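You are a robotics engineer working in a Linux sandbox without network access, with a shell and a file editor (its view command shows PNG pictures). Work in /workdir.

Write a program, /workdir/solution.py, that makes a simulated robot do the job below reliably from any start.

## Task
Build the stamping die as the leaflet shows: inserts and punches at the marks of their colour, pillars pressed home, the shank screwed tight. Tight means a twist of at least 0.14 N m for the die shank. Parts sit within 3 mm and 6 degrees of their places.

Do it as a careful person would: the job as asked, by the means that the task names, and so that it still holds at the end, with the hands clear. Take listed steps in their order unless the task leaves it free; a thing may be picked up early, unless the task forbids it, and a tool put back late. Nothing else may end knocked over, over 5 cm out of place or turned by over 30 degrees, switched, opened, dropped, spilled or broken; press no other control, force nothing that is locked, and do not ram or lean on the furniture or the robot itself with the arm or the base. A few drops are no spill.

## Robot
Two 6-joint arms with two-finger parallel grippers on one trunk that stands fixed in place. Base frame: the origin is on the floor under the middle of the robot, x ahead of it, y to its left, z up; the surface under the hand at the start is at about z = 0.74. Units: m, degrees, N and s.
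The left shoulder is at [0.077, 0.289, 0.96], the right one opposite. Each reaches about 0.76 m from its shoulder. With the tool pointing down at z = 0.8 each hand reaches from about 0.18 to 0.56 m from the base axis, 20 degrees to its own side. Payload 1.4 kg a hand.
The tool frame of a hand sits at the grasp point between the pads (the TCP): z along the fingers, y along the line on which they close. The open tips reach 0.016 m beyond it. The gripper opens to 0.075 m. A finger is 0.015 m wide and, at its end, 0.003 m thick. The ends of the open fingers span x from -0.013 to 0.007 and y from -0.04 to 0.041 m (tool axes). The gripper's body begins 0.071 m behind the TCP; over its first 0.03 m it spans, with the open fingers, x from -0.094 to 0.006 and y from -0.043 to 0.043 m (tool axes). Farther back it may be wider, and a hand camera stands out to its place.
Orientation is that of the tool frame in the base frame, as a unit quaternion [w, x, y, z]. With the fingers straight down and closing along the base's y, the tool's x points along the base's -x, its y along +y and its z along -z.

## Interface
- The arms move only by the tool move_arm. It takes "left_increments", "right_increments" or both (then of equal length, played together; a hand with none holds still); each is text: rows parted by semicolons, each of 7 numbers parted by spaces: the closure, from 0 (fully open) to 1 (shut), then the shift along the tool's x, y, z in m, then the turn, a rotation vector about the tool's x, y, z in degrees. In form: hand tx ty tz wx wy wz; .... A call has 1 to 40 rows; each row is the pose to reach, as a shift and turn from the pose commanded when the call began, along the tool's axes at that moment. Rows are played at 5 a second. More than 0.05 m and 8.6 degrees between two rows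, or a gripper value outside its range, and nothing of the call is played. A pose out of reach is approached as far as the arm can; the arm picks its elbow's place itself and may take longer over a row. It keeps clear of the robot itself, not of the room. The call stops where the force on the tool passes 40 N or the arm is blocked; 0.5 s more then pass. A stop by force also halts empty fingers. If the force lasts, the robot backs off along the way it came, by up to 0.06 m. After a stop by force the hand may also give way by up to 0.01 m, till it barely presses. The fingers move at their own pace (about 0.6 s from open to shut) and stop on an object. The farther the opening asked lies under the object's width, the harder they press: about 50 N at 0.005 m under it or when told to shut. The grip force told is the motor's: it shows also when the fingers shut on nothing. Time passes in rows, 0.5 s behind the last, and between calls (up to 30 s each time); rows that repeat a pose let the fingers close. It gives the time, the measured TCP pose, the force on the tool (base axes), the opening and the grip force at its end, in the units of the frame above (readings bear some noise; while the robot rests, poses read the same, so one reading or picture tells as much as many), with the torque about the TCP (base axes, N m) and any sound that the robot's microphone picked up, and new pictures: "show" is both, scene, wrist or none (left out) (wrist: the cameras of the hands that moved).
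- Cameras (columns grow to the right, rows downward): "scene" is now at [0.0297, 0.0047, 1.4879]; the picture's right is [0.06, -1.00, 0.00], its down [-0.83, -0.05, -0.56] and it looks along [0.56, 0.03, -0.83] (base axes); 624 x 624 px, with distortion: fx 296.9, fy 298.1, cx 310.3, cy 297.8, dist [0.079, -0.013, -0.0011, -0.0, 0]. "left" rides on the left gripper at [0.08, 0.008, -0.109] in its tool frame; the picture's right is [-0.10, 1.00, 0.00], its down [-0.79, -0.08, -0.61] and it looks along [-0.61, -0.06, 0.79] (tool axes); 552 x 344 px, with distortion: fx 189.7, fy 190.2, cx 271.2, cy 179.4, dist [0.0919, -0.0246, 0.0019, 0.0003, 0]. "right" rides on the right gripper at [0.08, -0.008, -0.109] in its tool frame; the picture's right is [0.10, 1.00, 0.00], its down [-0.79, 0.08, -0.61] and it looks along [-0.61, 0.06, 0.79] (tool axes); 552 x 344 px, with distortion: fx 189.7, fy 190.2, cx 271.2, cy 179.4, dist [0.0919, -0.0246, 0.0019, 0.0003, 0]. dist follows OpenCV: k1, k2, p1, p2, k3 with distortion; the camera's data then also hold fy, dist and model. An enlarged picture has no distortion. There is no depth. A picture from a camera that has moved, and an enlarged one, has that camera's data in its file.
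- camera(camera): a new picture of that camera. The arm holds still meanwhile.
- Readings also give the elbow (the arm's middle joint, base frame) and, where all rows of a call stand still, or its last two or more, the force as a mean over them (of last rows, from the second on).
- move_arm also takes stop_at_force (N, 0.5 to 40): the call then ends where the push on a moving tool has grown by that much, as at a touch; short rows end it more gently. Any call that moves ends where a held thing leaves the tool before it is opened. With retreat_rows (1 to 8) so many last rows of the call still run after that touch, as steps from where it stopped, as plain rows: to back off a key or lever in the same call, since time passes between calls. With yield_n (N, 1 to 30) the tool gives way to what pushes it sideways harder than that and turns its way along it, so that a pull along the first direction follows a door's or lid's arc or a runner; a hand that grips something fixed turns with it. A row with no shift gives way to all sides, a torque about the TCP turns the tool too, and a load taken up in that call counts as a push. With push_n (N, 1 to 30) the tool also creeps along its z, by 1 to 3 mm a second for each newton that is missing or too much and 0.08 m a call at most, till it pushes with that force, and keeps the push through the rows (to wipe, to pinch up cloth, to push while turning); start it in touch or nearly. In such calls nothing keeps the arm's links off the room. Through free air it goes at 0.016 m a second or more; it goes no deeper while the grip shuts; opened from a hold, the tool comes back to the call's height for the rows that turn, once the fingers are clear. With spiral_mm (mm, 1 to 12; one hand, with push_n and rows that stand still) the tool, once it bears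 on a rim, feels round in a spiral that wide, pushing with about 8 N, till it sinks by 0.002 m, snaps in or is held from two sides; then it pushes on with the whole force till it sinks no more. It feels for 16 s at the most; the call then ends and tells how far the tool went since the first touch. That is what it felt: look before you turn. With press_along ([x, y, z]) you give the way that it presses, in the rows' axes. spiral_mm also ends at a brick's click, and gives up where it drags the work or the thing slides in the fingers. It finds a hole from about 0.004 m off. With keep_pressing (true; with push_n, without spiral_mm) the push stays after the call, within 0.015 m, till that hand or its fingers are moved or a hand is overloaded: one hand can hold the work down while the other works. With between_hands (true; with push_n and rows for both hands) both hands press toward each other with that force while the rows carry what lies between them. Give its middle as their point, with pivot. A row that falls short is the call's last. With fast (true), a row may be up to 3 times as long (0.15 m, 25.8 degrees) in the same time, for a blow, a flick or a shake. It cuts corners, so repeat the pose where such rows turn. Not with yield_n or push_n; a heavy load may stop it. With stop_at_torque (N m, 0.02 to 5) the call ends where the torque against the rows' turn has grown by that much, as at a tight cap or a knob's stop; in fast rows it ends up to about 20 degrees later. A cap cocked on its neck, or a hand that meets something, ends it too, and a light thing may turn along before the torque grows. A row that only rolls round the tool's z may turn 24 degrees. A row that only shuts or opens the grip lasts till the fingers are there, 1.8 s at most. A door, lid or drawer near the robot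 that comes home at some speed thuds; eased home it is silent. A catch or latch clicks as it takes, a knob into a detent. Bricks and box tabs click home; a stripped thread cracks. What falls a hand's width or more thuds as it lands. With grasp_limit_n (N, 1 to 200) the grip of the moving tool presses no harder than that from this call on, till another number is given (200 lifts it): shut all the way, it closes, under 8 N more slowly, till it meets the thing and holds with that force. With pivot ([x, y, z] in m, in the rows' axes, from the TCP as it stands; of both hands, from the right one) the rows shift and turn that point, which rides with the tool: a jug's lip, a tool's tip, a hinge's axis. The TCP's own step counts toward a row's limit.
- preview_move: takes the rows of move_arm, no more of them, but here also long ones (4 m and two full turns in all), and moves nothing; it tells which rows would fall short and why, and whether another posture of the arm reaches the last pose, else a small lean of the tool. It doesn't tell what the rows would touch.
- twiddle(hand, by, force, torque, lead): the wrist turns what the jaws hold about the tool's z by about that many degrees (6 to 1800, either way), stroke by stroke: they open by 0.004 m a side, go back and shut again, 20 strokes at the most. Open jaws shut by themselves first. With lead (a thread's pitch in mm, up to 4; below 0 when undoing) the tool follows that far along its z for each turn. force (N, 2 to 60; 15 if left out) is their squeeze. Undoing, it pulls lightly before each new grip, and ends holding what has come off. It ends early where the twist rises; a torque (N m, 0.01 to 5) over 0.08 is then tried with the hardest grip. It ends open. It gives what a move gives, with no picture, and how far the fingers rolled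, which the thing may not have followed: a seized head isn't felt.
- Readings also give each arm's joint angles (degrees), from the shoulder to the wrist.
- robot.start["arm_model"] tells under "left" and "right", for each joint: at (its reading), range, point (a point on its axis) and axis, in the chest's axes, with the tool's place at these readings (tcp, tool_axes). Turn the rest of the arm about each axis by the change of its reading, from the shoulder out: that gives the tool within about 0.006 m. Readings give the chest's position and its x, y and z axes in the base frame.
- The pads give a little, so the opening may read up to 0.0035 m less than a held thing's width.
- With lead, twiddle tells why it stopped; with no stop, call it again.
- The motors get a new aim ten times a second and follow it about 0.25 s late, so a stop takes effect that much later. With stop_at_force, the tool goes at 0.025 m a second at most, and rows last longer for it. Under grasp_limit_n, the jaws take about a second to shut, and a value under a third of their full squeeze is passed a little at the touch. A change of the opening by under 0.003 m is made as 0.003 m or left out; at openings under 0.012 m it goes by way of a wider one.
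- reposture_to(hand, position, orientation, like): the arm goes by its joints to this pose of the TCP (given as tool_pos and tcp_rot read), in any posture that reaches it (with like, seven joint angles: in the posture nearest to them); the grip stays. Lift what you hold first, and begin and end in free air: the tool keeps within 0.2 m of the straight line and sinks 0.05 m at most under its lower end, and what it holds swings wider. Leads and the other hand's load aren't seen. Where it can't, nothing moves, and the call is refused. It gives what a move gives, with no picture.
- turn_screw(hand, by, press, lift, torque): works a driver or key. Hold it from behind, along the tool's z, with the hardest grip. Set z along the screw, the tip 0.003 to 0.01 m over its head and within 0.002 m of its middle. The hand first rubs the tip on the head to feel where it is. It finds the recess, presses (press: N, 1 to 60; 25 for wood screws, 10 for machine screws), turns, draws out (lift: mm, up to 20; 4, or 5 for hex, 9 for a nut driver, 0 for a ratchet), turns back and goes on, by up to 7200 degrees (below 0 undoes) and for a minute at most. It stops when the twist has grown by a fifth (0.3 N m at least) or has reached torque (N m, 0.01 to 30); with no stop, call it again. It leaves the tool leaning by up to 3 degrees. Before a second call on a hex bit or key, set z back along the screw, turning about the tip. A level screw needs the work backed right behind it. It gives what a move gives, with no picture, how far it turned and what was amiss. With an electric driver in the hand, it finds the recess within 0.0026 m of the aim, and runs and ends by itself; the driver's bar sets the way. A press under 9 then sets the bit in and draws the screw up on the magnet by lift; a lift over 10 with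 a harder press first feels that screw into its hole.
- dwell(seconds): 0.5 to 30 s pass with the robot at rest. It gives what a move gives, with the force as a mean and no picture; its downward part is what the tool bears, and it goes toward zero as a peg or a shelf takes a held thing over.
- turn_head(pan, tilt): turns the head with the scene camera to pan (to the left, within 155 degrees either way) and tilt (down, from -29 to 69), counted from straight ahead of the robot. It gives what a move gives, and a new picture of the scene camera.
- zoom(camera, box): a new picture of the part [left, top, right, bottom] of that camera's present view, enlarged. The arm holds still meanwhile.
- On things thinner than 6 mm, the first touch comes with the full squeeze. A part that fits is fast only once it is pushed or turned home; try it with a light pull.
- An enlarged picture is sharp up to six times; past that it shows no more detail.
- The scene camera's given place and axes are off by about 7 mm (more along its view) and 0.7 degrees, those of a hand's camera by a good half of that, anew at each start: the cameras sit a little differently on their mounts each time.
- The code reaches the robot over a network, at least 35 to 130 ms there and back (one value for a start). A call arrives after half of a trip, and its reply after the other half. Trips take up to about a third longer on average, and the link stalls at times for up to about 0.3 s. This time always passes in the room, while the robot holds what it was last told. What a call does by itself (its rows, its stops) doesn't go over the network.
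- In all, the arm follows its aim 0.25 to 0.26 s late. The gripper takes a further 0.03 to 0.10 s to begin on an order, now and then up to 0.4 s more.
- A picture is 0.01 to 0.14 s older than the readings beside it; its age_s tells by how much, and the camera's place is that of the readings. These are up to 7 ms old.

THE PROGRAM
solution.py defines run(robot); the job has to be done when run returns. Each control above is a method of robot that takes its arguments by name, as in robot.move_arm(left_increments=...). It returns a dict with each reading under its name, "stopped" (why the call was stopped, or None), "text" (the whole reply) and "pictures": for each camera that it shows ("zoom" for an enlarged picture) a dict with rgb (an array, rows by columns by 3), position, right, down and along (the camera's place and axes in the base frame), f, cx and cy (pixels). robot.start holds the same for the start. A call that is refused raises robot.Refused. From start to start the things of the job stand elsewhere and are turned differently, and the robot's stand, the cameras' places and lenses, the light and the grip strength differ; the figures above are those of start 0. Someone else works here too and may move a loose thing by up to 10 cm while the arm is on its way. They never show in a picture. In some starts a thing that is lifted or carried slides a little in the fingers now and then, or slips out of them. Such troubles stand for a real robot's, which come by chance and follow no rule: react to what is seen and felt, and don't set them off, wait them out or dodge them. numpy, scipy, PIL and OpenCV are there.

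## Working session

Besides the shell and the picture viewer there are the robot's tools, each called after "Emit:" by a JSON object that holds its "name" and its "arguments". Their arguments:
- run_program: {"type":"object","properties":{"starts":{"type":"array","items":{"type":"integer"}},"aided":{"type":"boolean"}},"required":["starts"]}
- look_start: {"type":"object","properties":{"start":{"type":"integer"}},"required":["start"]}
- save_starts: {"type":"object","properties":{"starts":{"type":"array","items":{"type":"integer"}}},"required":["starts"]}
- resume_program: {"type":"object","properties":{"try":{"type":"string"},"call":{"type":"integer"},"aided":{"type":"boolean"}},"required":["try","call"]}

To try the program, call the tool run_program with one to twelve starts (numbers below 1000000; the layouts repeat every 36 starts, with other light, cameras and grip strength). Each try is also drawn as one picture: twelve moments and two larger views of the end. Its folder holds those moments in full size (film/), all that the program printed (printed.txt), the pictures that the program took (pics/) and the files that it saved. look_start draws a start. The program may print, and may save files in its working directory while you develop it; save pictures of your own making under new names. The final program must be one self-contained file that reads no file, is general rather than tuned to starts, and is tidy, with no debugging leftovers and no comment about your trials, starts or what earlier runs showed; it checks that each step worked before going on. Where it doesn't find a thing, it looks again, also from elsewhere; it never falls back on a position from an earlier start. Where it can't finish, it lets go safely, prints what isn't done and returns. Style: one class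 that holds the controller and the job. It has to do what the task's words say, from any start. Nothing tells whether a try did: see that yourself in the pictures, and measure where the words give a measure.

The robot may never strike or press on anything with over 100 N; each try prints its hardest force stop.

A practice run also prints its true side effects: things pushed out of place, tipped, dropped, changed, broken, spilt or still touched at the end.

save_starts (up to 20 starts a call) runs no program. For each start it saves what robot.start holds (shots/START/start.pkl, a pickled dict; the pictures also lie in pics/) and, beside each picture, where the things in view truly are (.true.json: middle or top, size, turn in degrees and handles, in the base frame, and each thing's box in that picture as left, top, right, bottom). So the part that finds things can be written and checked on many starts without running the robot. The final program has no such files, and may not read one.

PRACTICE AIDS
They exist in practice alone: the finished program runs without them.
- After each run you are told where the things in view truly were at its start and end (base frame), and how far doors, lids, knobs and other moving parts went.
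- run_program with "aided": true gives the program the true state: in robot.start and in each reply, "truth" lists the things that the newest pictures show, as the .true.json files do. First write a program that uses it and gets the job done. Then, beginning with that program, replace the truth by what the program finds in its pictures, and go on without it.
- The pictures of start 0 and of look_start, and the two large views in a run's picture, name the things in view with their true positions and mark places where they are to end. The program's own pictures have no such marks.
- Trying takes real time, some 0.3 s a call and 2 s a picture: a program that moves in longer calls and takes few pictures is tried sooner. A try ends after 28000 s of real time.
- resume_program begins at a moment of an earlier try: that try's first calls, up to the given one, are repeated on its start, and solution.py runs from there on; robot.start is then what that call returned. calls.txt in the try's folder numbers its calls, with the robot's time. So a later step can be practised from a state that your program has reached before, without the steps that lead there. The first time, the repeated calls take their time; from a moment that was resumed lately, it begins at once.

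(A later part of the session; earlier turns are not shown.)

View /workdir/out/m.png

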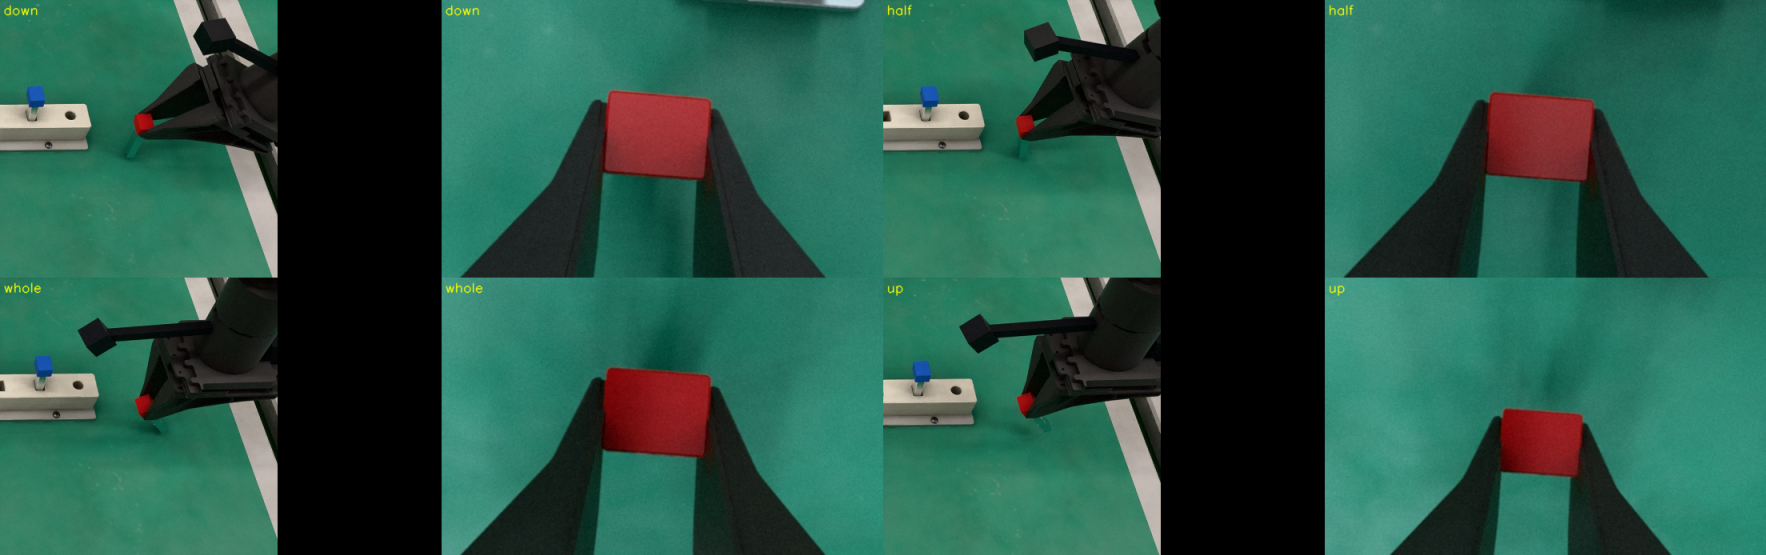

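```bash
cd /workdir; dev/tf 040_start6 536 547 | cut -c1-170;  dev/tf 040_start6 1760 1833 | grep -v -E "glide|TEXT" | sed -E 's/np.float64\(([0-9.]+)\)/\1/g'| cut -c1-170; python3 dev/vf.py 040_start6 l 324 383 | grep -v scene | awk '{print $1,$3,$6,$7,$9}' | tr '\n' ';'; python3 dev/vf.py 040_start6 83 324 325 336 337 348
```

```text
[537 t1120 f83] travel [ 36.8 -22.7 5. ] 
[538 t1120 f92] find_closely lying spring [212.1 -11.7 739.8] [(0.72), (0.37), (0.36), (0.36), (0.36), (0.72), (0.72), (0.72), (0.72)]
[540 t1122 f92] glide [ 44.4 -23.9 32.6] 73.6
[541 t1126 f92] glide [ 47.1 -23. 49.6] 70.6
[542 t1130 f92] glide [ 47.8 -23.7 49.1] 70.1
[543 t1133 f92] glide [ 48.6 -24.9 48.3] 69.4
[544 t1137 f92] glide [ 49.2 -25.6 48.1] 69.1
[545 t1138 f92] !! grasp the fingers missed the spring
[546 t1139 f92] lean [0. 0. 0.] [277.7 -54.7 816.9] [1.2, -0.3, 2.1]
[1761 t2875 f324] travel [ 0. -0.4 1. ] 
[1762 t2875 f329] !! find_closely the shank is not where it was
[1766 t2890 f329] travel [-3.1 0.7 1.3] 
[1766 t2890 f329] free_hands
[1769 t2890 f334] review [] [('lying shank', array([ 243., -151.]))] [-0.3 1.7 4.3 -0.1 0.2 -0.2] s0.68 5
[1772 t2905 f334] travel [-1.6 -0.5 -0.1] 
[1773 t2905 f339] !! find_closely the shank is not where it was
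[1777 t2920 f339] travel [-1.4 -0.4 0.4] 
[1777 t2920 f339] free_hands
[1780 t2920 f344] review [] [('lying shank', array([ 243., -152.]))] [ 0.6 1.4 4.2 -0.1 0.2 -0. ] s0.68 5
[1783 t2934 f344] travel [-1.4 -0.8 0.3] 
[1784 t2934 f349] !! find_closely the shank is not where it was
[1788 t2949 f349] travel [-0.6 0.2 0.5] 
[1788 t2949 f349] free_hands
[1791 t2949 f354] review [] [('lying shank', array([ 243., -152.]))] [ 0.6 1.4 4.2 -0.1 0.2 0. ] s0.68 5
[1794 t2963 f354] travel [-0.5 -1.5 -0.1] 
[1795 t2963 f359] !! find_closely the shank is not where it was
[1799 t2978 f359] travel [-1.6 0.2 0.6] 
[1799 t2978 f359] free_hands
[1802 t2978 f364] review [] [('lying shank', array([ 243., -152.]))] [ 0.6 1.4 4.3 -0.1 0.2 -0. ] s0.68 5
[1805 t2993 f364] travel [-1.6 -0.7 0.4] 
[1806 t2993 f369] !! find_closely the shank is not where it was
[1810 t3008 f369] travel [-0.8 -0.2 -0.1] 
[1810 t3008 f369] free_hands
[1813 t3008 f374] review [] [('lying shank', array([ 243., -151.]))] [ 0.6 1.4 4.3 -0.1 0.2 0. ] s0.68 5
[1815 t3020 f374] travel [-1.6 1.7 -1.4] 
[1816 t3020 f379] find_closely lying shank [ 243.3 -151.9 739.1] [(0.42), (0.42), (0.41), (0.25), (0.17)]
[1819 t3025 f379] grasp lying shank w 19.1
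[1820 t3026 f379] landing lying shank [384. -60. 740.] [ 39. 51. 83. 47. 0. -22.]
[1821 t3032 f379] travel [1.3 0.3 1.3] 
[1823 t3034 f379] lean [0. 0. 0.] [382.5 -60.7 759.1] [-0.4, 0.3, 1.1]
[1827 t3047 f379] travel [-2.7 3.5 -0.9] 
[1827 t3047 f379] !! travel there is no free way to a pose
[1827 t3047 f379] free_hands
[1830 t3047 f381] review [] [('lying shank', array([381., -60.]))] [ 0.6 1.5 4.6 -0.1 0.2 -0. ] s0.68 2
[1830 t3047 f381] !! travel there is no free way to a pose
[1830 t3047 f381] free_hands
[1833 t3047 f383] review [] [('lying shank', array([381., -60.]))] [ 0.6 1.5 4.4 -0.1 0.2 0. ] s0.68 2
[1833 t3047 f383] !! travel there is no free way to a pose
[1833 t3047 f383] == STEP fit_part 19 False fail 7
324 1762 lying shank 0.46;325 1762 lying shank 0.43;326 1762 lying shank 0.39;327 1762 lying shank 0.39;328 1762 lying shank 0.45;334 1773 lying shank 0.51;335 1773 lying shank 0.28;336 1773 lying shank 0.34;337 1773 lying shank 0.39;338 1773 lying shank 0.49;344 1784 lying shank 0.46;345 1784 lying shank 0.43;346 1784 lying shank 0.39;347 1784 lying shank 0.4;348 1784 lying shank 0.25;354 1795 lying shank 0.45;355 1795 lying shank 0.31;356 1795 lying shank 0.25;357 1795 lying shank 0.37;358 1795 lying shank 0.44;364 1806 lying shank 0.47;365 1806 lying shank 0.44;366 1806 lying shank 0.36;367 1806 lying shank 0.36;368 1806 lying shank 0.32;374 1816 lying shank 0.42;375 1816 lying shank 0.42;376 1816 lying shank 0.41;377 1816 lying shank 0.25;378 1816 lying shank 0.17;
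```

View /workdir/out/m.png

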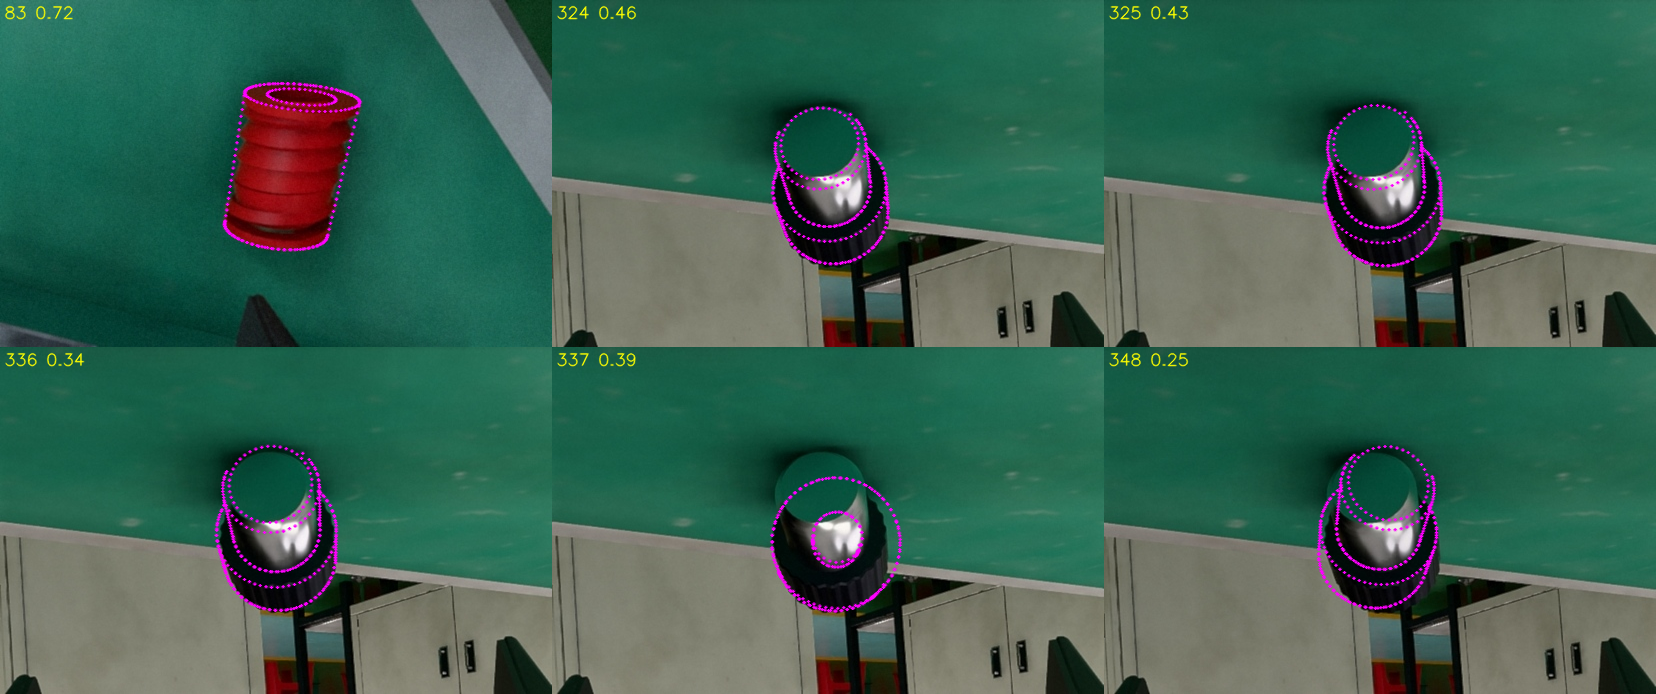

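```bash
cd /workdir; wc -l src/*.py; cat src/a_geometry.py src/b_shapes.py
```

```text
  120 src/a_geometry.py
  245 src/b_shapes.py
  237 src/c_vision.py
  353 src/d_robot.py
  256 src/e_look.py
  340 src/f_handle.py
  243 src/g_job.py
   61 src/h_run.py
 1855 total
"""Builds the stamping die shown on the leaflet. Lengths are in mm, angles in degrees, forces in N."""

import itertools
from types import SimpleNamespace as Record

import cv2
import numpy as np
from scipy.optimize import least_squares, linear_sum_assignment
from scipy.spatial import ConvexHull
from scipy.spatial.transform import Rotation

inv = np.linalg.inv
norm = np.linalg.norm
TABLE = 740.0
UP = np.array([0.0, 0.0, 1.0])


# ---------------------------------------------------------------- poses (4 x 4, or stacks of them)

def motion(vector):
    """The pose made of a shift and a rotation vector."""
    vector = np.asarray(vector, float)
    flat = vector.reshape(-1, 6)
    pose = np.tile(np.eye(4), (len(flat), 1, 1))
    pose[:, :3, :3] = Rotation.from_rotvec(np.radians(flat[:, 3:])).as_matrix()
    pose[:, :3, 3] = flat[:, :3]
    return pose.reshape(vector.shape[:-1] + (4, 4))


def vector_of(pose):
    """The inverse of motion."""
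    spin = Rotation.from_matrix(pose[..., :3, :3].reshape(-1, 3, 3)).as_rotvec()
    return np.concatenate([pose[..., :3, 3], np.degrees(spin).reshape(pose.shape[:-2] + (3,))], -1)


def at(x=0.0, y=0.0, z=0.0, roll=0.0, pitch=0.0, yaw=0.0):
    """A shift and a turn about one of the axes."""
    return motion(np.stack(np.broadcast_arrays(x, y, z, roll, pitch, yaw), -1))


def carry(pose, points):
    return np.asarray(points, float) @ np.swapaxes(pose[..., :3, :3], -1, -2) + pose[..., None, :3, 3]


def heading(pose):
    return np.degrees(np.arctan2(pose[1, 0], pose[0, 0]))


def unit(vectors):
    return vectors / np.maximum(norm(vectors, axis=-1, keepdims=True), 1e-9)


# ---------------------------------------------------------------- arm kinematics

SHOULDERS = {"left": np.array([60.0, 300.0, 960.0]), "right": np.array([60.0, -300.0, 960.0])}
JOINT_LOW = np.array([-140, -84, 24, -84, -80, -113])
JOINT_HIGH = np.array([140, 114, 170, 84, 80, 113])
JOINT_AXES = (2, 1, 1, 1, 0, 2)
LINKS = np.array([[0, 0, 0], [20, 0, 0], [0, 0, 264], [-60, 0, 245], [0, 0, 74], [0, 0, 0], [44, 0, 166.3]])


def frames(hand, joints):
    """The frames of the six joints and, last, of the tool."""
    joints = np.asarray(joints, float)
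    chain = [at(*SHOULDERS[hand])]
    for index, axis in enumerate(JOINT_AXES):
        step = np.zeros(joints.shape)
        step[..., :3], step[..., 3 + axis] = LINKS[index], joints[..., index]
        chain.append(chain[-1] @ motion(step))
    return chain[1:] + [chain[-1] @ at(*LINKS[-1])]


def forward(hand, joints):
    return frames(hand, joints)[-1]


def inverse(hand, pose):
    """Joint angles for tool poses, elbow up; NaN where the arm is too short."""
    across, along = pose[..., :3, 0], pose[..., :3, 2]
    wrist = pose[..., :3, 3] - pose[..., :3, :3] @ LINKS[-1] - SHOULDERS[hand]
    swing = np.arctan2(wrist[..., 1], wrist[..., 0])
    outward = np.stack([np.cos(swing), np.sin(swing), 0 * swing], -1)
    pitch = np.arctan2((along * outward).sum(-1), -along[..., 2])
    radius = np.hypot(wrist[..., 0], wrist[..., 1]) - LINKS[1, 0] - LINKS[4, 2] * np.sin(pitch)
    height = wrist[..., 2] + LINKS[4, 2] * np.cos(pitch)
    upper, fore, span = LINKS[2, 2], norm(LINKS[3]), np.hypot(radius, height)
    with np.errstate(invalid="ignore"):
        lift = np.arctan2(radius, height) - np.arccos((upper**2 + span**2 - fore**2) / (2 * upper * span))
        elbow = np.arccos((span**2 - upper**2 - fore**2) / (2 * upper * fore)) - np.arctan2(*LINKS[3, ::2])
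        lean = -np.arcsin((along * np.cross(UP, outward)).sum(-1))
    back = -outward * np.cos(pitch)[..., None] - UP * np.sin(pitch)[..., None]
    roll = np.arctan2((np.cross(back, across) * along).sum(-1), (back * across).sum(-1))
    return np.degrees(np.stack([swing, lift, elbow, np.pi - pitch - lift - elbow, lean, roll], -1))


def slack(joints):
    """The distance to the nearest joint limit; negative beyond it or out of reach."""
    return np.nan_to_num(np.minimum(joints - JOINT_LOW, JOINT_HIGH - joints).min(-1), nan=-99)


def jacobian(hand, joints):
    """Shift of the tool (mm) and its turn (rad) for each radian of each joint."""
    chain = frames(hand, joints)
    axes = np.stack([frame[..., :3, axis] for frame, axis in zip(chain, JOINT_AXES)], -2)
    arms = np.stack([chain[-1][..., :3, 3] - frame[..., :3, 3] for frame in chain[:-1]], -2)
    return np.concatenate([np.cross(axes, arms), axes], -1)


def pointing(yaw, tilt):
    """Fingers down, closing across the heading yaw, and leaning forward by tilt."""
    return at(yaw=yaw) @ at(pitch=180 - np.asarray(tilt, float))


def backed(poses, heights):
    """Tool poses drawn up by heights: along the fingers if that leads away from the trunk, else straight."""
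    way = poses[..., :3, 2] / poses[..., 2:3, 2]
    way = np.where((way[..., :1] > 0) & (poses[..., :1, 3] < 280), way, UP)
    return at(*np.moveaxis(way * np.asarray(heights, float)[..., None], -1, 0)) @ poses


# ---------------------------------------------------------------- shapes
# A shape has convex solids (to hide things and to collide with), edges (point, direction)
# and spots of known colour (point, normal, colour). Its origin is the middle of its underside.

COLOURS = ("table", "red", "yellow", "blue", "grey", "black", "bronze", "any")


def outline(length, width, radius, z=0.0, centre=(0, 0)):
    """The corners of a rounded rectangle; a circle where the radius is half the width."""
    arc = np.radians(np.linspace(0, 90, 9 if radius > 4.5 else 3))
    quarters = [np.c_[sx * (length / 2 - radius) + radius * np.cos(arc + k * np.pi / 2),
                      sy * (width / 2 - radius) + radius * np.sin(arc + k * np.pi / 2), 0 * arc]
                for k, (sx, sy) in enumerate([(1, 1), (-1, 1), (-1, -1), (1, -1)])]
    return np.vstack(quarters) + [*centre, z]


def trace(corners, step):
    """Points and directions at even steps round a closed polygon."""
    sides = np.roll(corners, -1, 0) - corners
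    ends = np.cumsum(norm(sides, axis=1))
    count = max(int(ends[-1] / step), 8)
    way = (np.arange(count) + 0.5) * ends[-1] / count
    side = np.searchsorted(ends, way)
    directions = unit(sides[side])
    return np.c_[corners[side] + sides[side] - directions * (ends[side] - way)[:, None], directions]


def solid(corners, crisp=True):
    """A convex body; its silhouette is a usable edge if it is crisp."""
    planes = np.unique(ConvexHull(corners).equations.round(3), axis=0)
    if len(planes) > 18:
        angles = np.arange(16) * np.pi / 8
        normals = np.vstack([np.c_[np.cos(angles), np.sin(angles), 0 * angles], UP, -UP])
        planes = np.c_[normals, -(corners @ normals.T).max(0)]
    return Record(solids=[Record(corners=corners, planes=planes, crisp=crisp)])


def rim(length, width, radius, z, centre=(0, 0)):
    return Record(edges=[trace(outline(length, width, radius, z, centre), 1.0 + length / 60)])


def spots(colour, length, width, radius, z, centre=(0, 0), facing=0):
    """A ring of spots on a level face, or on one that faces outward (1) or inward (-1)."""
    ring = trace(outline(length, width, radius, z, centre), (length + width) / 12 + 1)
    normals = facing * np.cross(ring[:, 3:], UP) if facing else np.tile(UP, (len(ring), 1))
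    return Record(spots=[np.c_[ring[:, :3], normals, np.full(len(ring), COLOURS.index(colour))]])


def join(*pieces):
    return Record(**{key: [item for piece in pieces for item in getattr(piece, key, [])]
                     for key in ("solids", "edges", "spots")})


def block(length, width, radius, low, high, top=None, side=None, bevel=0.0, centre=(0, 0), crisp=True):
    """An upright prism with the colours of its top and sides; bare metal sides have none."""
    face = (length - 2 * bevel, width - 2 * bevel, max(radius - bevel, 0))
    corners = [outline(*face, high, centre)] + [outline(length, width, radius, z, centre) for z in (low, high - bevel)]
    inset = min(width / 10, 2.5)
    pieces = [solid(np.vstack(corners), crisp)]
    if top:
        pieces.append(spots(top, face[0] - 2 * inset, face[1] - 2 * inset, max(face[2] - inset, 0), high, centre))
    if side:
        pieces += [spots(side, length, width, radius, low + (high - low) * share, centre, 1) for share in (0.25, 0.75)]
    return join(*pieces)


def patch(colour, length, width, z, centre):
    return join(rim(length, width, 0.8, z, centre), spots(colour, length * 0.7, width * 0.4, 0, z, centre))


def halo(length, width, radius, high, gap=3.0):
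    """The table that shows round a thing: beyond its top and before its foot."""
    ring = (length + 2 * gap, width + 2 * gap, radius + gap)
    return join(spots("table", *ring, high, facing=-1), spots("table", *ring, 0, facing=1))


STATIONS = (-39, -13, 13, 39)
MARKS = ("red", "yellow", "blue", "grey")
MARK_ROW = -37.1
POSTS = (-66, 66)
SLOTS = (-22.1, 22.1)
RACK_PLACES = (-126, -84, -42, 0, 42, 84, 126)
FINGER = np.array([(15, -6.7, 2.7), (-12.2, -26.3, 7.5), (-40, -46, 19), (-68, -66, 25)])  # z, back edge, thickness


def plate(colour, thickness, mouth, openings, side=None):
    return join(block(166, 56, 4, 0, thickness, colour, side, crisp=bool(side)), rim(165.4, 55.4, 4, thickness),
                *[rim(mouth, mouth, mouth / 2, thickness, (x, 0)) for x in POSTS], *openings, halo(166, 56, 4, thickness))


def insert(colour):
    return join(block(21, 25, 1.2, 0, 17, crisp=False), block(21.3, 25.3, 1.2, 17, 25, side=colour, bevel=0.7),
                *[patch(colour, 19, 5.3, 25, (0, y)) for y in (-8.9, 8.9)], halo(21, 25, 1.2, 25))


def punch(colour):
    return join(block(9, 13, 1, 6, 55, crisp=False), block(15.1, 19.1, 1, 55, 67, colour, colour, bevel=0.3),
                rim(14.6, 18.6, 1, 67))


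def fingers(opening):
    """Both fingers in the tool's frame, each a thin tip on a thick root, with their outlines."""
    pieces = []
    for side in (-1, 1):
        def corner(level, back, outer):
            z, rear, thickness = FINGER[level]
            return [rear if back else 6, side * (opening / 2 + outer * thickness), z]

        for levels in ((0, 1), (1, 2, 3)):
            pieces.append(solid(np.array([corner(*key) for key in itertools.product(levels, (0, 1), (0, 1))]), False))
        line = [corner(*key) for key in ((1, 1, 0), (0, 1, 0), (0, 0, 0), (0, 0, 1), (1, 0, 1), (2, 0, 1))]
        pieces.append(Record(edges=[trace(np.array(line + line[-2:0:-1]), 2.0)]))
    return join(*pieces)


def wedge(half_width, *profile):
    return solid(np.array([(x, y, z) for x, z in profile for y in (-half_width, half_width)], float))


def leaflet():
    """A board that leans back from its lower edge, with the prop behind it."""
    board = at(pitch=-60)
    corners = np.vstack([carry(board, outline(305, 428, 0, 0, (152.5, 0))), outline(170, 428, 0, 0, (85, 0))])
    paper = carry(board, trace(outline(60, 420, 0, 0, (34, 0)), 20)[:, :3])
    table = [(-6, y, 0) for y in range(-200, 201, 20)] + [(x, y, 0) for x in range(0, 40, 5) for y in (-222, 222)]
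    marks = [np.c_[points, np.tile([*UP, COLOURS.index(colour)], (len(points), 1))]
             for points, colour in ((paper, "grey"), (table, "table"))]
    return join(solid(corners), Record(spots=marks))


def skin(shape, step):
    """Points all over the surfaces of a shape's solids, about a step apart."""
    points = []
    for piece in shape.solids:
        for triangle in piece.corners[ConvexHull(piece.corners).simplices]:
            count = int(np.ptp(triangle, axis=0).max() / step) + 1
            shares = [(i, j, count - i - j) for i in range(count + 1) for j in range(count + 1 - i)]
            points.append(np.array(shares) / count @ triangle)
    points = np.vstack(points)
    return points[np.unique(np.round(points / (0.7 * step)), axis=0, return_index=True)[1]]


def moved(shape, pose):
    """The shape with all its points and directions taken to the pose."""
    def carried(rows):
        return np.c_[carry(pose, rows[:, :3]), rows[:, 3:6] @ pose[:3, :3].T, rows[:, 6:]]

    return Record(edges=[carried(rows) for rows in shape.edges], spots=[carried(rows) for rows in shape.spots], solids=[
        Record(corners=carry(pose, piece.corners), planes=piece.planes @ inv(pose), crisp=piece.crisp) for piece in shape.solids])


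def toppled(shape, turn, hold):
    """A shape of prisms that lies turned, with its origin under the point to hold; rest is its upright frame."""
    pieces = [Record(edges=shape.edges, spots=[rows for rows in shape.spots if rows[0, 6]])]
    for piece in shape.solids:
        _, foot, head = np.split(piece.corners, 3)
        ribs = list(np.stack([foot, head], 1)[1::3]) if len(foot) == 12 else []
        pieces.append(Record(solids=[Record(corners=piece.corners, planes=piece.planes, crisp=not ribs)],
                             edges=[trace(line, 2.0 if len(line) == 2 else 1.3) for line in [foot, head] + ribs]))
    corners = carry(turn, np.vstack([piece.corners for piece in shape.solids]))
    rest = at(*-carry(turn, [hold])[0, :2], -corners[:, 2].min()) @ turn
    pieces = [moved(join(*pieces), rest)]
    for piece in pieces[0].solids:
        low, high = piece.corners.min(0), piece.corners.max(0)
        pieces.append(spots("any", *(high - low)[:2] * [0.85, 0.3], 0, high[2] - 1, (low + high)[:2] / 2))
    corners = np.vstack([piece.corners for piece in pieces[0].solids])
    low, high = corners.min(0), corners.max(0)
    pieces.append(moved(join(halo(*(high - low)[:2], 0, high[2])), at(*(low + high)[:2] / 2)))
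    return Record(**vars(join(*pieces)), rest=rest)


def clearance(points, bodies, enough=25.0):
    """The smallest gap between the points and the bodies, up to enough."""
    points = points.reshape(-1, 3)
    gap = enough
    for shape, pose in bodies:
        corners = carry(pose, np.vstack([piece.corners for piece in shape.solids]))
        near = points[points[:, 2] < corners[:, 2].max() + enough]
        near = carry(inv(pose), near[((near > corners.min(0) - enough) & (near < corners.max(0) + enough)).all(1)])
        for piece in shape.solids:
            gap = (near @ piece.planes[:, :3].T + piece.planes[:, 3]).max(1).min(initial=gap)
    return gap


PUNCH_SLOTS = [rim(11.3, 15.3, 1.2, 10, (x, 0)) for x in STATIONS]
SHAPES = {
    "shoe": join(block(196, 92, 4, 0, 24, "grey", crisp=False), rim(195.3, 91.2, 4, 24), halo(196, 92, 4, 24),
                 *[rim(23, 27.2, 2, 24, (x, 0)) for x in STATIONS],
                 *[rim(102.2, 12.3, 2, 24, (0, y)) for y in SLOTS],
                 *[rim(15.8, 15.8, 7.9, 24, (x, 0)) for x in POSTS],
                 *[rim(15.8, 8.9, 0.8, 24, (x, MARK_ROW)) for x in STATIONS]),
    "rack": join(block(294, 30, 1.5, 4, 32, "grey", "grey", bevel=0.5), block(294, 46, 2, 0, 4), halo(294, 46, 2, 4)),
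    "leaflet": leaflet(),
    "guide": join(block(100, 10, 0.5, 0, 28, "black", "black"), rim(99.6, 9.6, 0.5, 28), halo(100, 10, 0, 28)),
    "pillar": join(block(14, 14, 7, 0, 116, bevel=2), rim(10, 10, 5, 116)),
    "stripper": plate("grey", 10, 17, PUNCH_SLOTS),
    "holder": plate("black", 10, 23.5, PUNCH_SLOTS, "black"),
    "top plate": plate("blue", 14, 17, [rim(12.8, 12.8, 6.4, 14)], "blue"),
    "spring": join(block(25.5, 25.5, 12.75, 0, 32, "red", "red"), rim(15.2, 15.2, 7.6, 32), halo(26, 26, 13, 32)),
    "bush": join(block(28, 28, 14, 0, 3.5, "bronze"), block(21, 21, 10.5, 3.5, 22, "bronze", bevel=1.2),
                 rim(15.4, 15.4, 7.7, 22), rim(28, 28, 14, 3.5), halo(28, 28, 14, 3.5)),
    "shank": join(block(10, 10, 5, 0, 11, crisp=False), block(27.5, 27.5, 13.75, 11, 26, side="black"),
                  block(20, 20, 10, 26, 48, bevel=1.5), rim(17, 17, 8.5, 48)),
    **{colour + " insert": insert(colour) for colour in MARKS},
    **{colour + " punch": punch(colour) for colour in MARKS},
}


def fall(kind, turn, hold, width, after=None, symmetry=360):
    """A way in which a part may lie after a fall, with the point and the width to hold it by.

    A quarter turn that takes its x axis down makes it the kind after; by default it then stands upright.
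    """
    return Record(kind=kind, turn=turn, hold=hold, width=width, after=after or kind, symmetry=symmetry)


FALLS = {
    "guide on its side": fall("guide", at(roll=90), (0, 0, 14), 28, "guide on end", 180),
    "guide on end": fall("guide", at(yaw=180) @ at(pitch=90), (0, 0, 14), 10, symmetry=180),
    "lying spring": fall("spring", at(pitch=-90), (0, 0, 16), 26, symmetry=180),
    "lying bush": fall("bush", at(pitch=-101), (0, 0, 16), 21),
    "upturned bush": fall("bush", at(pitch=180), (0, 0, 5), 28, "lying bush", 15),
    "lying pillar": fall("pillar", at(pitch=-90), (0, 0, 96), 14),
    "lying shank": fall("shank", at(pitch=-99), (0, 0, 39), 20),
}
for mark in MARKS:
    FALLS |= {
        f"{mark} insert on its face": fall(f"{mark} insert", at(pitch=-90), (0, 0, 14), 25),
        f"{mark} insert on its side": fall(f"{mark} insert", at(pitch=-90) @ at(yaw=90), (0, 0, 14), 21),
        f"upturned {mark} insert": fall(f"{mark} insert", at(pitch=180), (0, 0, 10), 25, f"{mark} insert on its face", 180),
        f"{mark} punch on its face": fall(f"{mark} punch", at(pitch=-86.5), (0, 0, 63), 19),
        f"{mark} punch on its side": fall(f"{mark} punch", at(pitch=-86.5) @ at(yaw=90), (0, 0, 63), 15),
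    }
SHAPES |= {name: toppled(SHAPES[way.kind], way.turn, way.hold) for name, way in FALLS.items()}
PALM = join(block(100, 92, 10, -130, -69, centre=(-44, 0)), block(76, 76, 38, -205, -130, centre=(-44, 0)),
            wedge(22, (66, -96), (98, -109), (98, -122), (75, -145), (6, -140), (6, -112)))
PALM_SKIN = skin(PALM, 12)
CROSSBAR = block(244, 880, 5, 805, 852, centre=(42, 0)), at()
# The robot refuses poses in which this hull of the hand enters this hull of the trunk.
HULL = skin(join(solid(np.array([(x, side * y, z) for z, y, back in ((13, 38, -6), (-12, 42, -26), (-48, 58, -52))
                                 for x in (2, back) for side in (-1, 1)], float)),
                 block(86, 116, 1, -110, -48, centre=(-41, 0)), block(66, 66, 33, -205, -110, centre=(-44, 0)),
                 wedge(4, (70, -105), (90, -110), (71, -142), (20, -115))), 12)
TRUNK = join(wedge(445, (-80, 785), (165, 785), (171, 791), (171, 860), (165, 866), (-80, 866)),
             *[block(160, 160, 80, 869, 1015, centre=shoulder[:2]) for shoulder in SHOULDERS.values()]), at()
```

```bash
cd /workdir; cat src/c_vision.py
```

```text
# ---------------------------------------------------------------- vision
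# A view has a picture, the camera's pose and its pinhole figures. A body is (shape, pose).

def project(view, points):
    local = (points - view.pose[:3, 3]) @ view.pose[:3, :3]
    return view.centre + view.focal * local[..., :2] / np.maximum(local[..., 2:], 1.0)


def inside(view, pixels, border=0):
    return ((pixels >= border) & (pixels <= np.array(view.rgb.shape[1::-1]) - 1 - border)).all(-1)


def read_maps(maps, layers, pixels):
    columns, rows = np.moveaxis((pixels + 0.5).astype(np.int32), -1, 0)
    return maps[layers, rows.clip(0, maps.shape[1] - 1), columns.clip(0, maps.shape[2] - 1)]


def colour_maps(image):
    """How much each pixel looks like each of COLOURS, from 0 to 1."""
    hue, saturation, value = cv2.split(cv2.cvtColor(image, cv2.COLOR_RGB2HSV))

    def above(values, low, high):
        return np.clip((values - low) / (high - low), 0, 1)

    def tint(middle, width):
        return above(np.abs((hue - middle + 180) % 360 - 180), width + 8, width) * above(saturation, 0.28, 0.42)

    green = image[..., 1][(tint(160, 22) > 0.5) & (value > 50)]
    level = np.median(green) if green.size > 0.05 * hue.size else 110.0
    lit = above(value / level, 0.42, 0.58)
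    table = tint(160, 24) * above(value / level, 0.3, 0.45)
    return np.stack([table, tint(357, 14) * above(value, 25, 45), tint(50, 8) * above(value / level, 0.7, 1.0),
                     tint(214, 16) * lit, above(saturation, 0.36, 0.22) * lit, 1 - lit,
                     tint(45, 25) * above(value, 15, 30), 1 - table])


def edge_maps(image):
    """Edge strength for eight directions of the edge's normal."""
    dx, dy = (cv2.Sobel(image, cv2.CV_32F, *order, scale=1 / 8) for order in ((1, 0), (0, 1)))
    xx, xy, yy = (np.einsum("ijk,ijk->ij", a, b) for a, b in ((dx, dx), (dx, dy), (dy, dy)))
    turns = [(float(np.cos(angle)), float(np.sin(angle))) for angle in np.arange(8) * np.pi / 8]
    maps = [np.tanh(np.sqrt(np.abs(c * c * xx + 2 * c * s * xy + s * s * yy)) / 11) for c, s in turns]
    return [np.maximum(maps[k] - 0.7 * maps[k - 4], 0) for k in range(8)]


def hidden(points, eye, bodies, margin):
    """Which points lie behind one of the bodies, grown by the margin."""
    blocked = np.zeros(len(points), bool)
    for shape, pose in bodies:
        local = carry(inv(pose), np.vstack([points, eye]))
        for piece in shape.solids:
            heights = local @ piece.planes[:, :3].T + piece.planes[:, 3] - margin
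            start, rise = heights[:-1], heights[-1] - heights[:-1]
            crossing = -start / np.where(np.abs(rise) < 1e-9, 1e-9, rise)
            entry = np.where(rise <= -1e-9, crossing, 0).max(1, initial=0)
            blocked |= entry < np.where(rise > -1e-9, crossing, 1).min(1, initial=1)
    return blocked


def cover(view, bodies, grow=2):
    """The pixels that the bodies take up."""
    mask = np.zeros(view.rgb.shape[:2], np.uint8)
    for shape, pose in bodies:
        for piece in shape.solids:
            corners = carry(pose, piece.corners)
            depths = (corners - view.pose[:3, 3]) @ view.pose[:3, 2] - 20
            ahead, behind = corners[depths > 0], corners[depths <= 0]
            shares = depths[depths > 0][:, None] / (depths[depths > 0][:, None] - depths[depths <= 0])
            cuts = ahead[:, None] + shares[..., None] * (behind - ahead[:, None])
            if len(ahead):
                pixels = project(view, np.vstack([ahead, cuts.reshape(-1, 3)]))
                cv2.fillConvexPoly(mask, cv2.convexHull(pixels.round().astype(np.int32)), 1)
    return cv2.dilate(mask, np.ones((2 * grow + 1,) * 2, np.uint8)) > 0


def visible_edges(view, bodies, others):
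    """Points and directions of the bodies' rims and silhouettes that the view shows."""
    found = []
    for shape, pose in bodies:
        edges = list(shape.edges)
        for piece in shape.solids:
            if piece.crisp:
                pixels = project(view, carry(pose, piece.corners)).astype(np.float32)
                hull = piece.corners[cv2.convexHull(pixels, returnPoints=False)[:, 0]]
                edges.append(trace(hull, 1.0 + np.ptp(hull, axis=0).max() / 60))
        found += [np.c_[carry(pose, edge[:, :3]), edge[:, 3:] @ pose[:3, :3].T] for edge in edges]
    edges = np.vstack(found)
    edges = edges[inside(view, project(view, edges[:, :3]), 4)]
    eye = view.pose[:3, 3]
    return edges[~hidden(edges[:, :3], eye, bodies, -0.45) & ~hidden(edges[:, :3], eye, others, 0.8)]


def linearise(view, edges, pivot):
    """The edges' pixels and normals, and how the pixels follow a small motion about the pivot."""
    pixels = project(view, edges[:, :3])
    normals = unit(project(view, edges[:, :3] + 0.1 * edges[:, 3:]) - pixels)[:, ::-1] * [-1, 1]
    moved = project(view, carry(pivot @ motion(0.01 * np.eye(6)) @ inv(pivot), edges[:, :3]))
    return pixels, normals, (moved - pixels) / 0.01


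def nearest_edges(image, pixels, normals, width):
    """The offset along each normal to the most likely edge, and that edge's strength."""
    offsets = np.linspace(-2.5, 2.5, 41) * width
    along = normals[:, None, ::-1] * [-1, 1]

    def profile(shift):
        grid = pixels[:, None] + (offsets + shift)[:, None] * normals[:, None]
        return sum(cv2.remap(image, (grid + k * along).astype(np.float32), None, cv2.INTER_LINEAR,
                             borderMode=cv2.BORDER_REPLICATE) for k in (-1, 0, 1)) / 3

    slope = norm(profile(1) - profile(-1), axis=2) / 2
    before, middle, after = slope[:, :-2], slope[:, 1:-1], slope[:, 2:]
    peaks = np.tanh(middle / 10) * ((middle >= before) & (middle > after))
    best = np.arange(len(pixels)), (peaks * np.exp(-0.5 * (offsets[1:-1] / width) ** 2)).argmax(1)
    bend = np.maximum(2 * middle - before - after, 1e-6)[best]
    between = np.clip(0.5 * (after - before)[best] / bend, -0.5, 0.5)
    return offsets[1:-1][best[1]] + between * (offsets[1] - offsets[0]), peaks[best]


def align(view, bodies, others, pivot, spread):
    """Moves the bodies as one, about the pivot and within the spread, onto the picture's edges.

    Gives that move, the share of their edges that the picture bears out, and the information gained.
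    """
    spread = np.asarray(spread, float)
    best = Record(move=np.eye(4), support=0.0, merit=-np.inf, information=np.zeros((6, 6)))
    edges = visible_edges(view, bodies, others)
    if len(edges) < 12:
        return best
    scale = view.focal / np.median(norm(edges[:, :3] - view.pose[:3, 3], axis=1))
    pixels, normals, slopes = linearise(view, edges[::len(edges) // 250 + 1], pivot)
    layers = np.round(np.arctan2(normals[:, 1], normals[:, 0]) * 8 / np.pi).astype(int) % 8
    random = np.random.default_rng(0)
    stray = np.sqrt(np.mean(np.sum((spread[:, None] * (slopes * normals).sum(2)) ** 2, 0)))
    guesses = random.normal(size=(3000, 6))
    corner = np.maximum(pixels.min(0) - 5 * stray - 8, 0).astype(int)
    end = (pixels.max(0) + 5 * stray + 8).astype(int)
    for step in (0.4, 0.25, 0.15, 0.08):
        blur = max(0.4 * step * stray, 0.3 * scale, 1.0)
        maps = np.stack([cv2.GaussianBlur(layer[corner[1]:end[1], corner[0]:end[0]], (0, 0), blur) for layer in view.edges])
        scores = read_maps(maps, layers, pixels - corner + np.tensordot(guesses * spread, slopes, 1)).mean(1)
        leaders = guesses[np.argsort(-scores * np.exp(-0.006 * (guesses**2).sum(1)))[:30]]
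        guesses = np.vstack([leaders, np.repeat(leaders, 40, 0) + step * random.normal(size=(1200, 6))])
    noise = np.hypot(0.4, 0.15 * scale)
    for state in (guesses[0] * spread, np.zeros(6)):
        for count, width in enumerate(np.array([4, 3, 2.2, 1.6, 1.6, 1.6]) * noise):
            move = pivot @ motion(state) @ inv(pivot)
            if count in (0, 3):
                edges = visible_edges(view, [(shape, move @ pose) for shape, pose in bodies], others)
                rest = np.c_[carry(inv(move), edges[:, :3]), edges[:, 3:] @ move[:3, :3]]
            if len(rest) < 12:
                break
            edges = np.c_[carry(move, rest[:, :3]), rest[:, 3:] @ move[:3, :3].T]
            pixels, normals, slopes = linearise(view, edges, move @ pivot)
            slopes = (slopes * normals).sum(2).T
            offsets, strength = nearest_edges(view.smooth, pixels, normals, width)
            change = np.zeros(6)
            for _ in range(3):
                weights = strength / (1 + ((offsets - slopes @ change) / (0.6 * width)) ** 2) ** 2
                weights *= min(1.0, 8 / np.sqrt(len(edges)) / 2.5) / noise**2
                information = slopes.T * weights @ slopes
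                change = np.linalg.solve(information + np.diag(spread**-2),
                                         slopes.T @ (weights * offsets) - state / spread**2)
            state = vector_of(motion(state) @ motion(change))
        else:
            support = np.mean(strength * np.exp(-0.5 * ((offsets - slopes @ change) / (1.5 * noise)) ** 2))
            merit = support - 0.004 * np.sum((state / spread) ** 2)
            if merit > best.merit:
                best = Record(move=pivot @ motion(state) @ inv(pivot), support=support, merit=merit,
                              information=information)
    return best


def likeness(view, maps, shape, poses):
    """How well the colours in the picture suit the shape at each pose, from 0 to 1."""
    marks = np.vstack(shape.spots)
    points = carry(poses, marks[:, :3])
    normals = marks[:, 3:6] @ np.swapaxes(poses[..., :3, :3], -1, -2)
    facing = (normals * (view.pose[:3, 3] - points)).sum(-1) > 0
    pixels, colours = project(view, points), marks[:, 6].astype(int)
    values = np.where(inside(view, pixels), read_maps(maps, colours, pixels), 0.4)
    groups = (colours[:, None] == np.unique(colours)).astype(float)
    shares = ((values * facing) @ groups + 0.25) / (facing @ groups + 0.5)
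    return np.exp(np.log(shares).mean(-1))


def masked_maps(view, others):
    """Colour maps that say nothing either way where other things are."""
    maps = view.colours.copy()
    maps[:, cover(view, others)] = 0.4
    return maps


def match(view, maps, kind, pose, others, spread):
    """Aligns a kind of part with the view, starting from a pose, and rates it by its edges and colours."""
    fit = align(view, [(SHAPES[kind], pose)], others, pose, spread)
    fit.kind, fit.pose = kind, fit.move @ pose
    fit.merit = fit.support + likeness(view, maps, SHAPES[kind], fit.pose) * (fit.support > 0.28)
    return fit


def search(view, maps, shape, low, high, yaws):
    """Likely poses, best first, of a shape that stands on the table between two corners."""
    marks = np.vstack(shape.spots)
    own = marks[marks[:, 6] > 0]
    length, width = np.ptp(own[:, :2], axis=0)
    step = np.clip(min(length, width) / 4, 4.0, 14.0)
    places = np.stack(np.meshgrid(*[np.arange(a, b, step) for a, b in zip(low, high)]), -1).reshape(-1, 2)
    middle = project(view, np.c_[places, np.full(len(places), TABLE + own[:, 2].mean())])
    scale = view.focal / norm(view.pose[:3, 3] - [*places.mean(0), TABLE])
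    window = int(np.clip(width, 16, 90) * scale) + 1
    near = cv2.blur(np.float32(maps[np.bincount(own[:, 6].astype(int)).argmax()] > 0.5), (window, window))
    places = places[inside(view, middle) & (read_maps(near[None], 0, middle) > 0.12)]
    if not len(places):
        return []

    def rate(poses, layers=maps):
        return np.concatenate([likeness(view, layers, shape, poses[k:k + 500]) for k in range(0, len(poses), 500)])

    states = np.vstack([np.c_[places, np.full(len(places), yaw)] for yaw in yaws])
    poses = at(states[:, 0], states[:, 1], TABLE, yaw=states[:, 2])
    brush = np.ones((int((step + length / 16) * scale) | 1,) * 2, np.uint8)
    scores, seeds = rate(poses, np.stack([0.7 * cv2.dilate(layer, brush) + 0.3 * layer for layer in maps])), []
    while len(seeds) < 12 and scores.max() > 0:
        seeds.append(poses[scores.argmax()])
        scores[(np.abs(states - states[scores.argmax()]) < [2.5 * step, 2.5 * step, 38]).all(1)] = 0
    seeds, random = np.array(seeds), np.random.default_rng(0)
    spread = np.array([max(step, length / 6), max(step, width / 6), 0, 0, 0, 15])
    for share in (0.8, 0.6, 0.8, 0.4, 0.6, 0.3, 0.15, 0.06):
        steps = share * spread * random.normal(size=(60, 6)) * (random.random((60, 6)) < 0.6)
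        trials = seeds[:, None] @ motion(np.vstack([np.zeros(6), steps]))
        scores = rate(trials.reshape(-1, 4, 4)).reshape(len(seeds), -1)
        seeds = trials[np.arange(len(seeds)), scores.argmax(1)]
    order = np.argsort(-scores.max(1))
    return list(zip(scores.max(1)[order], seeds[order]))
```

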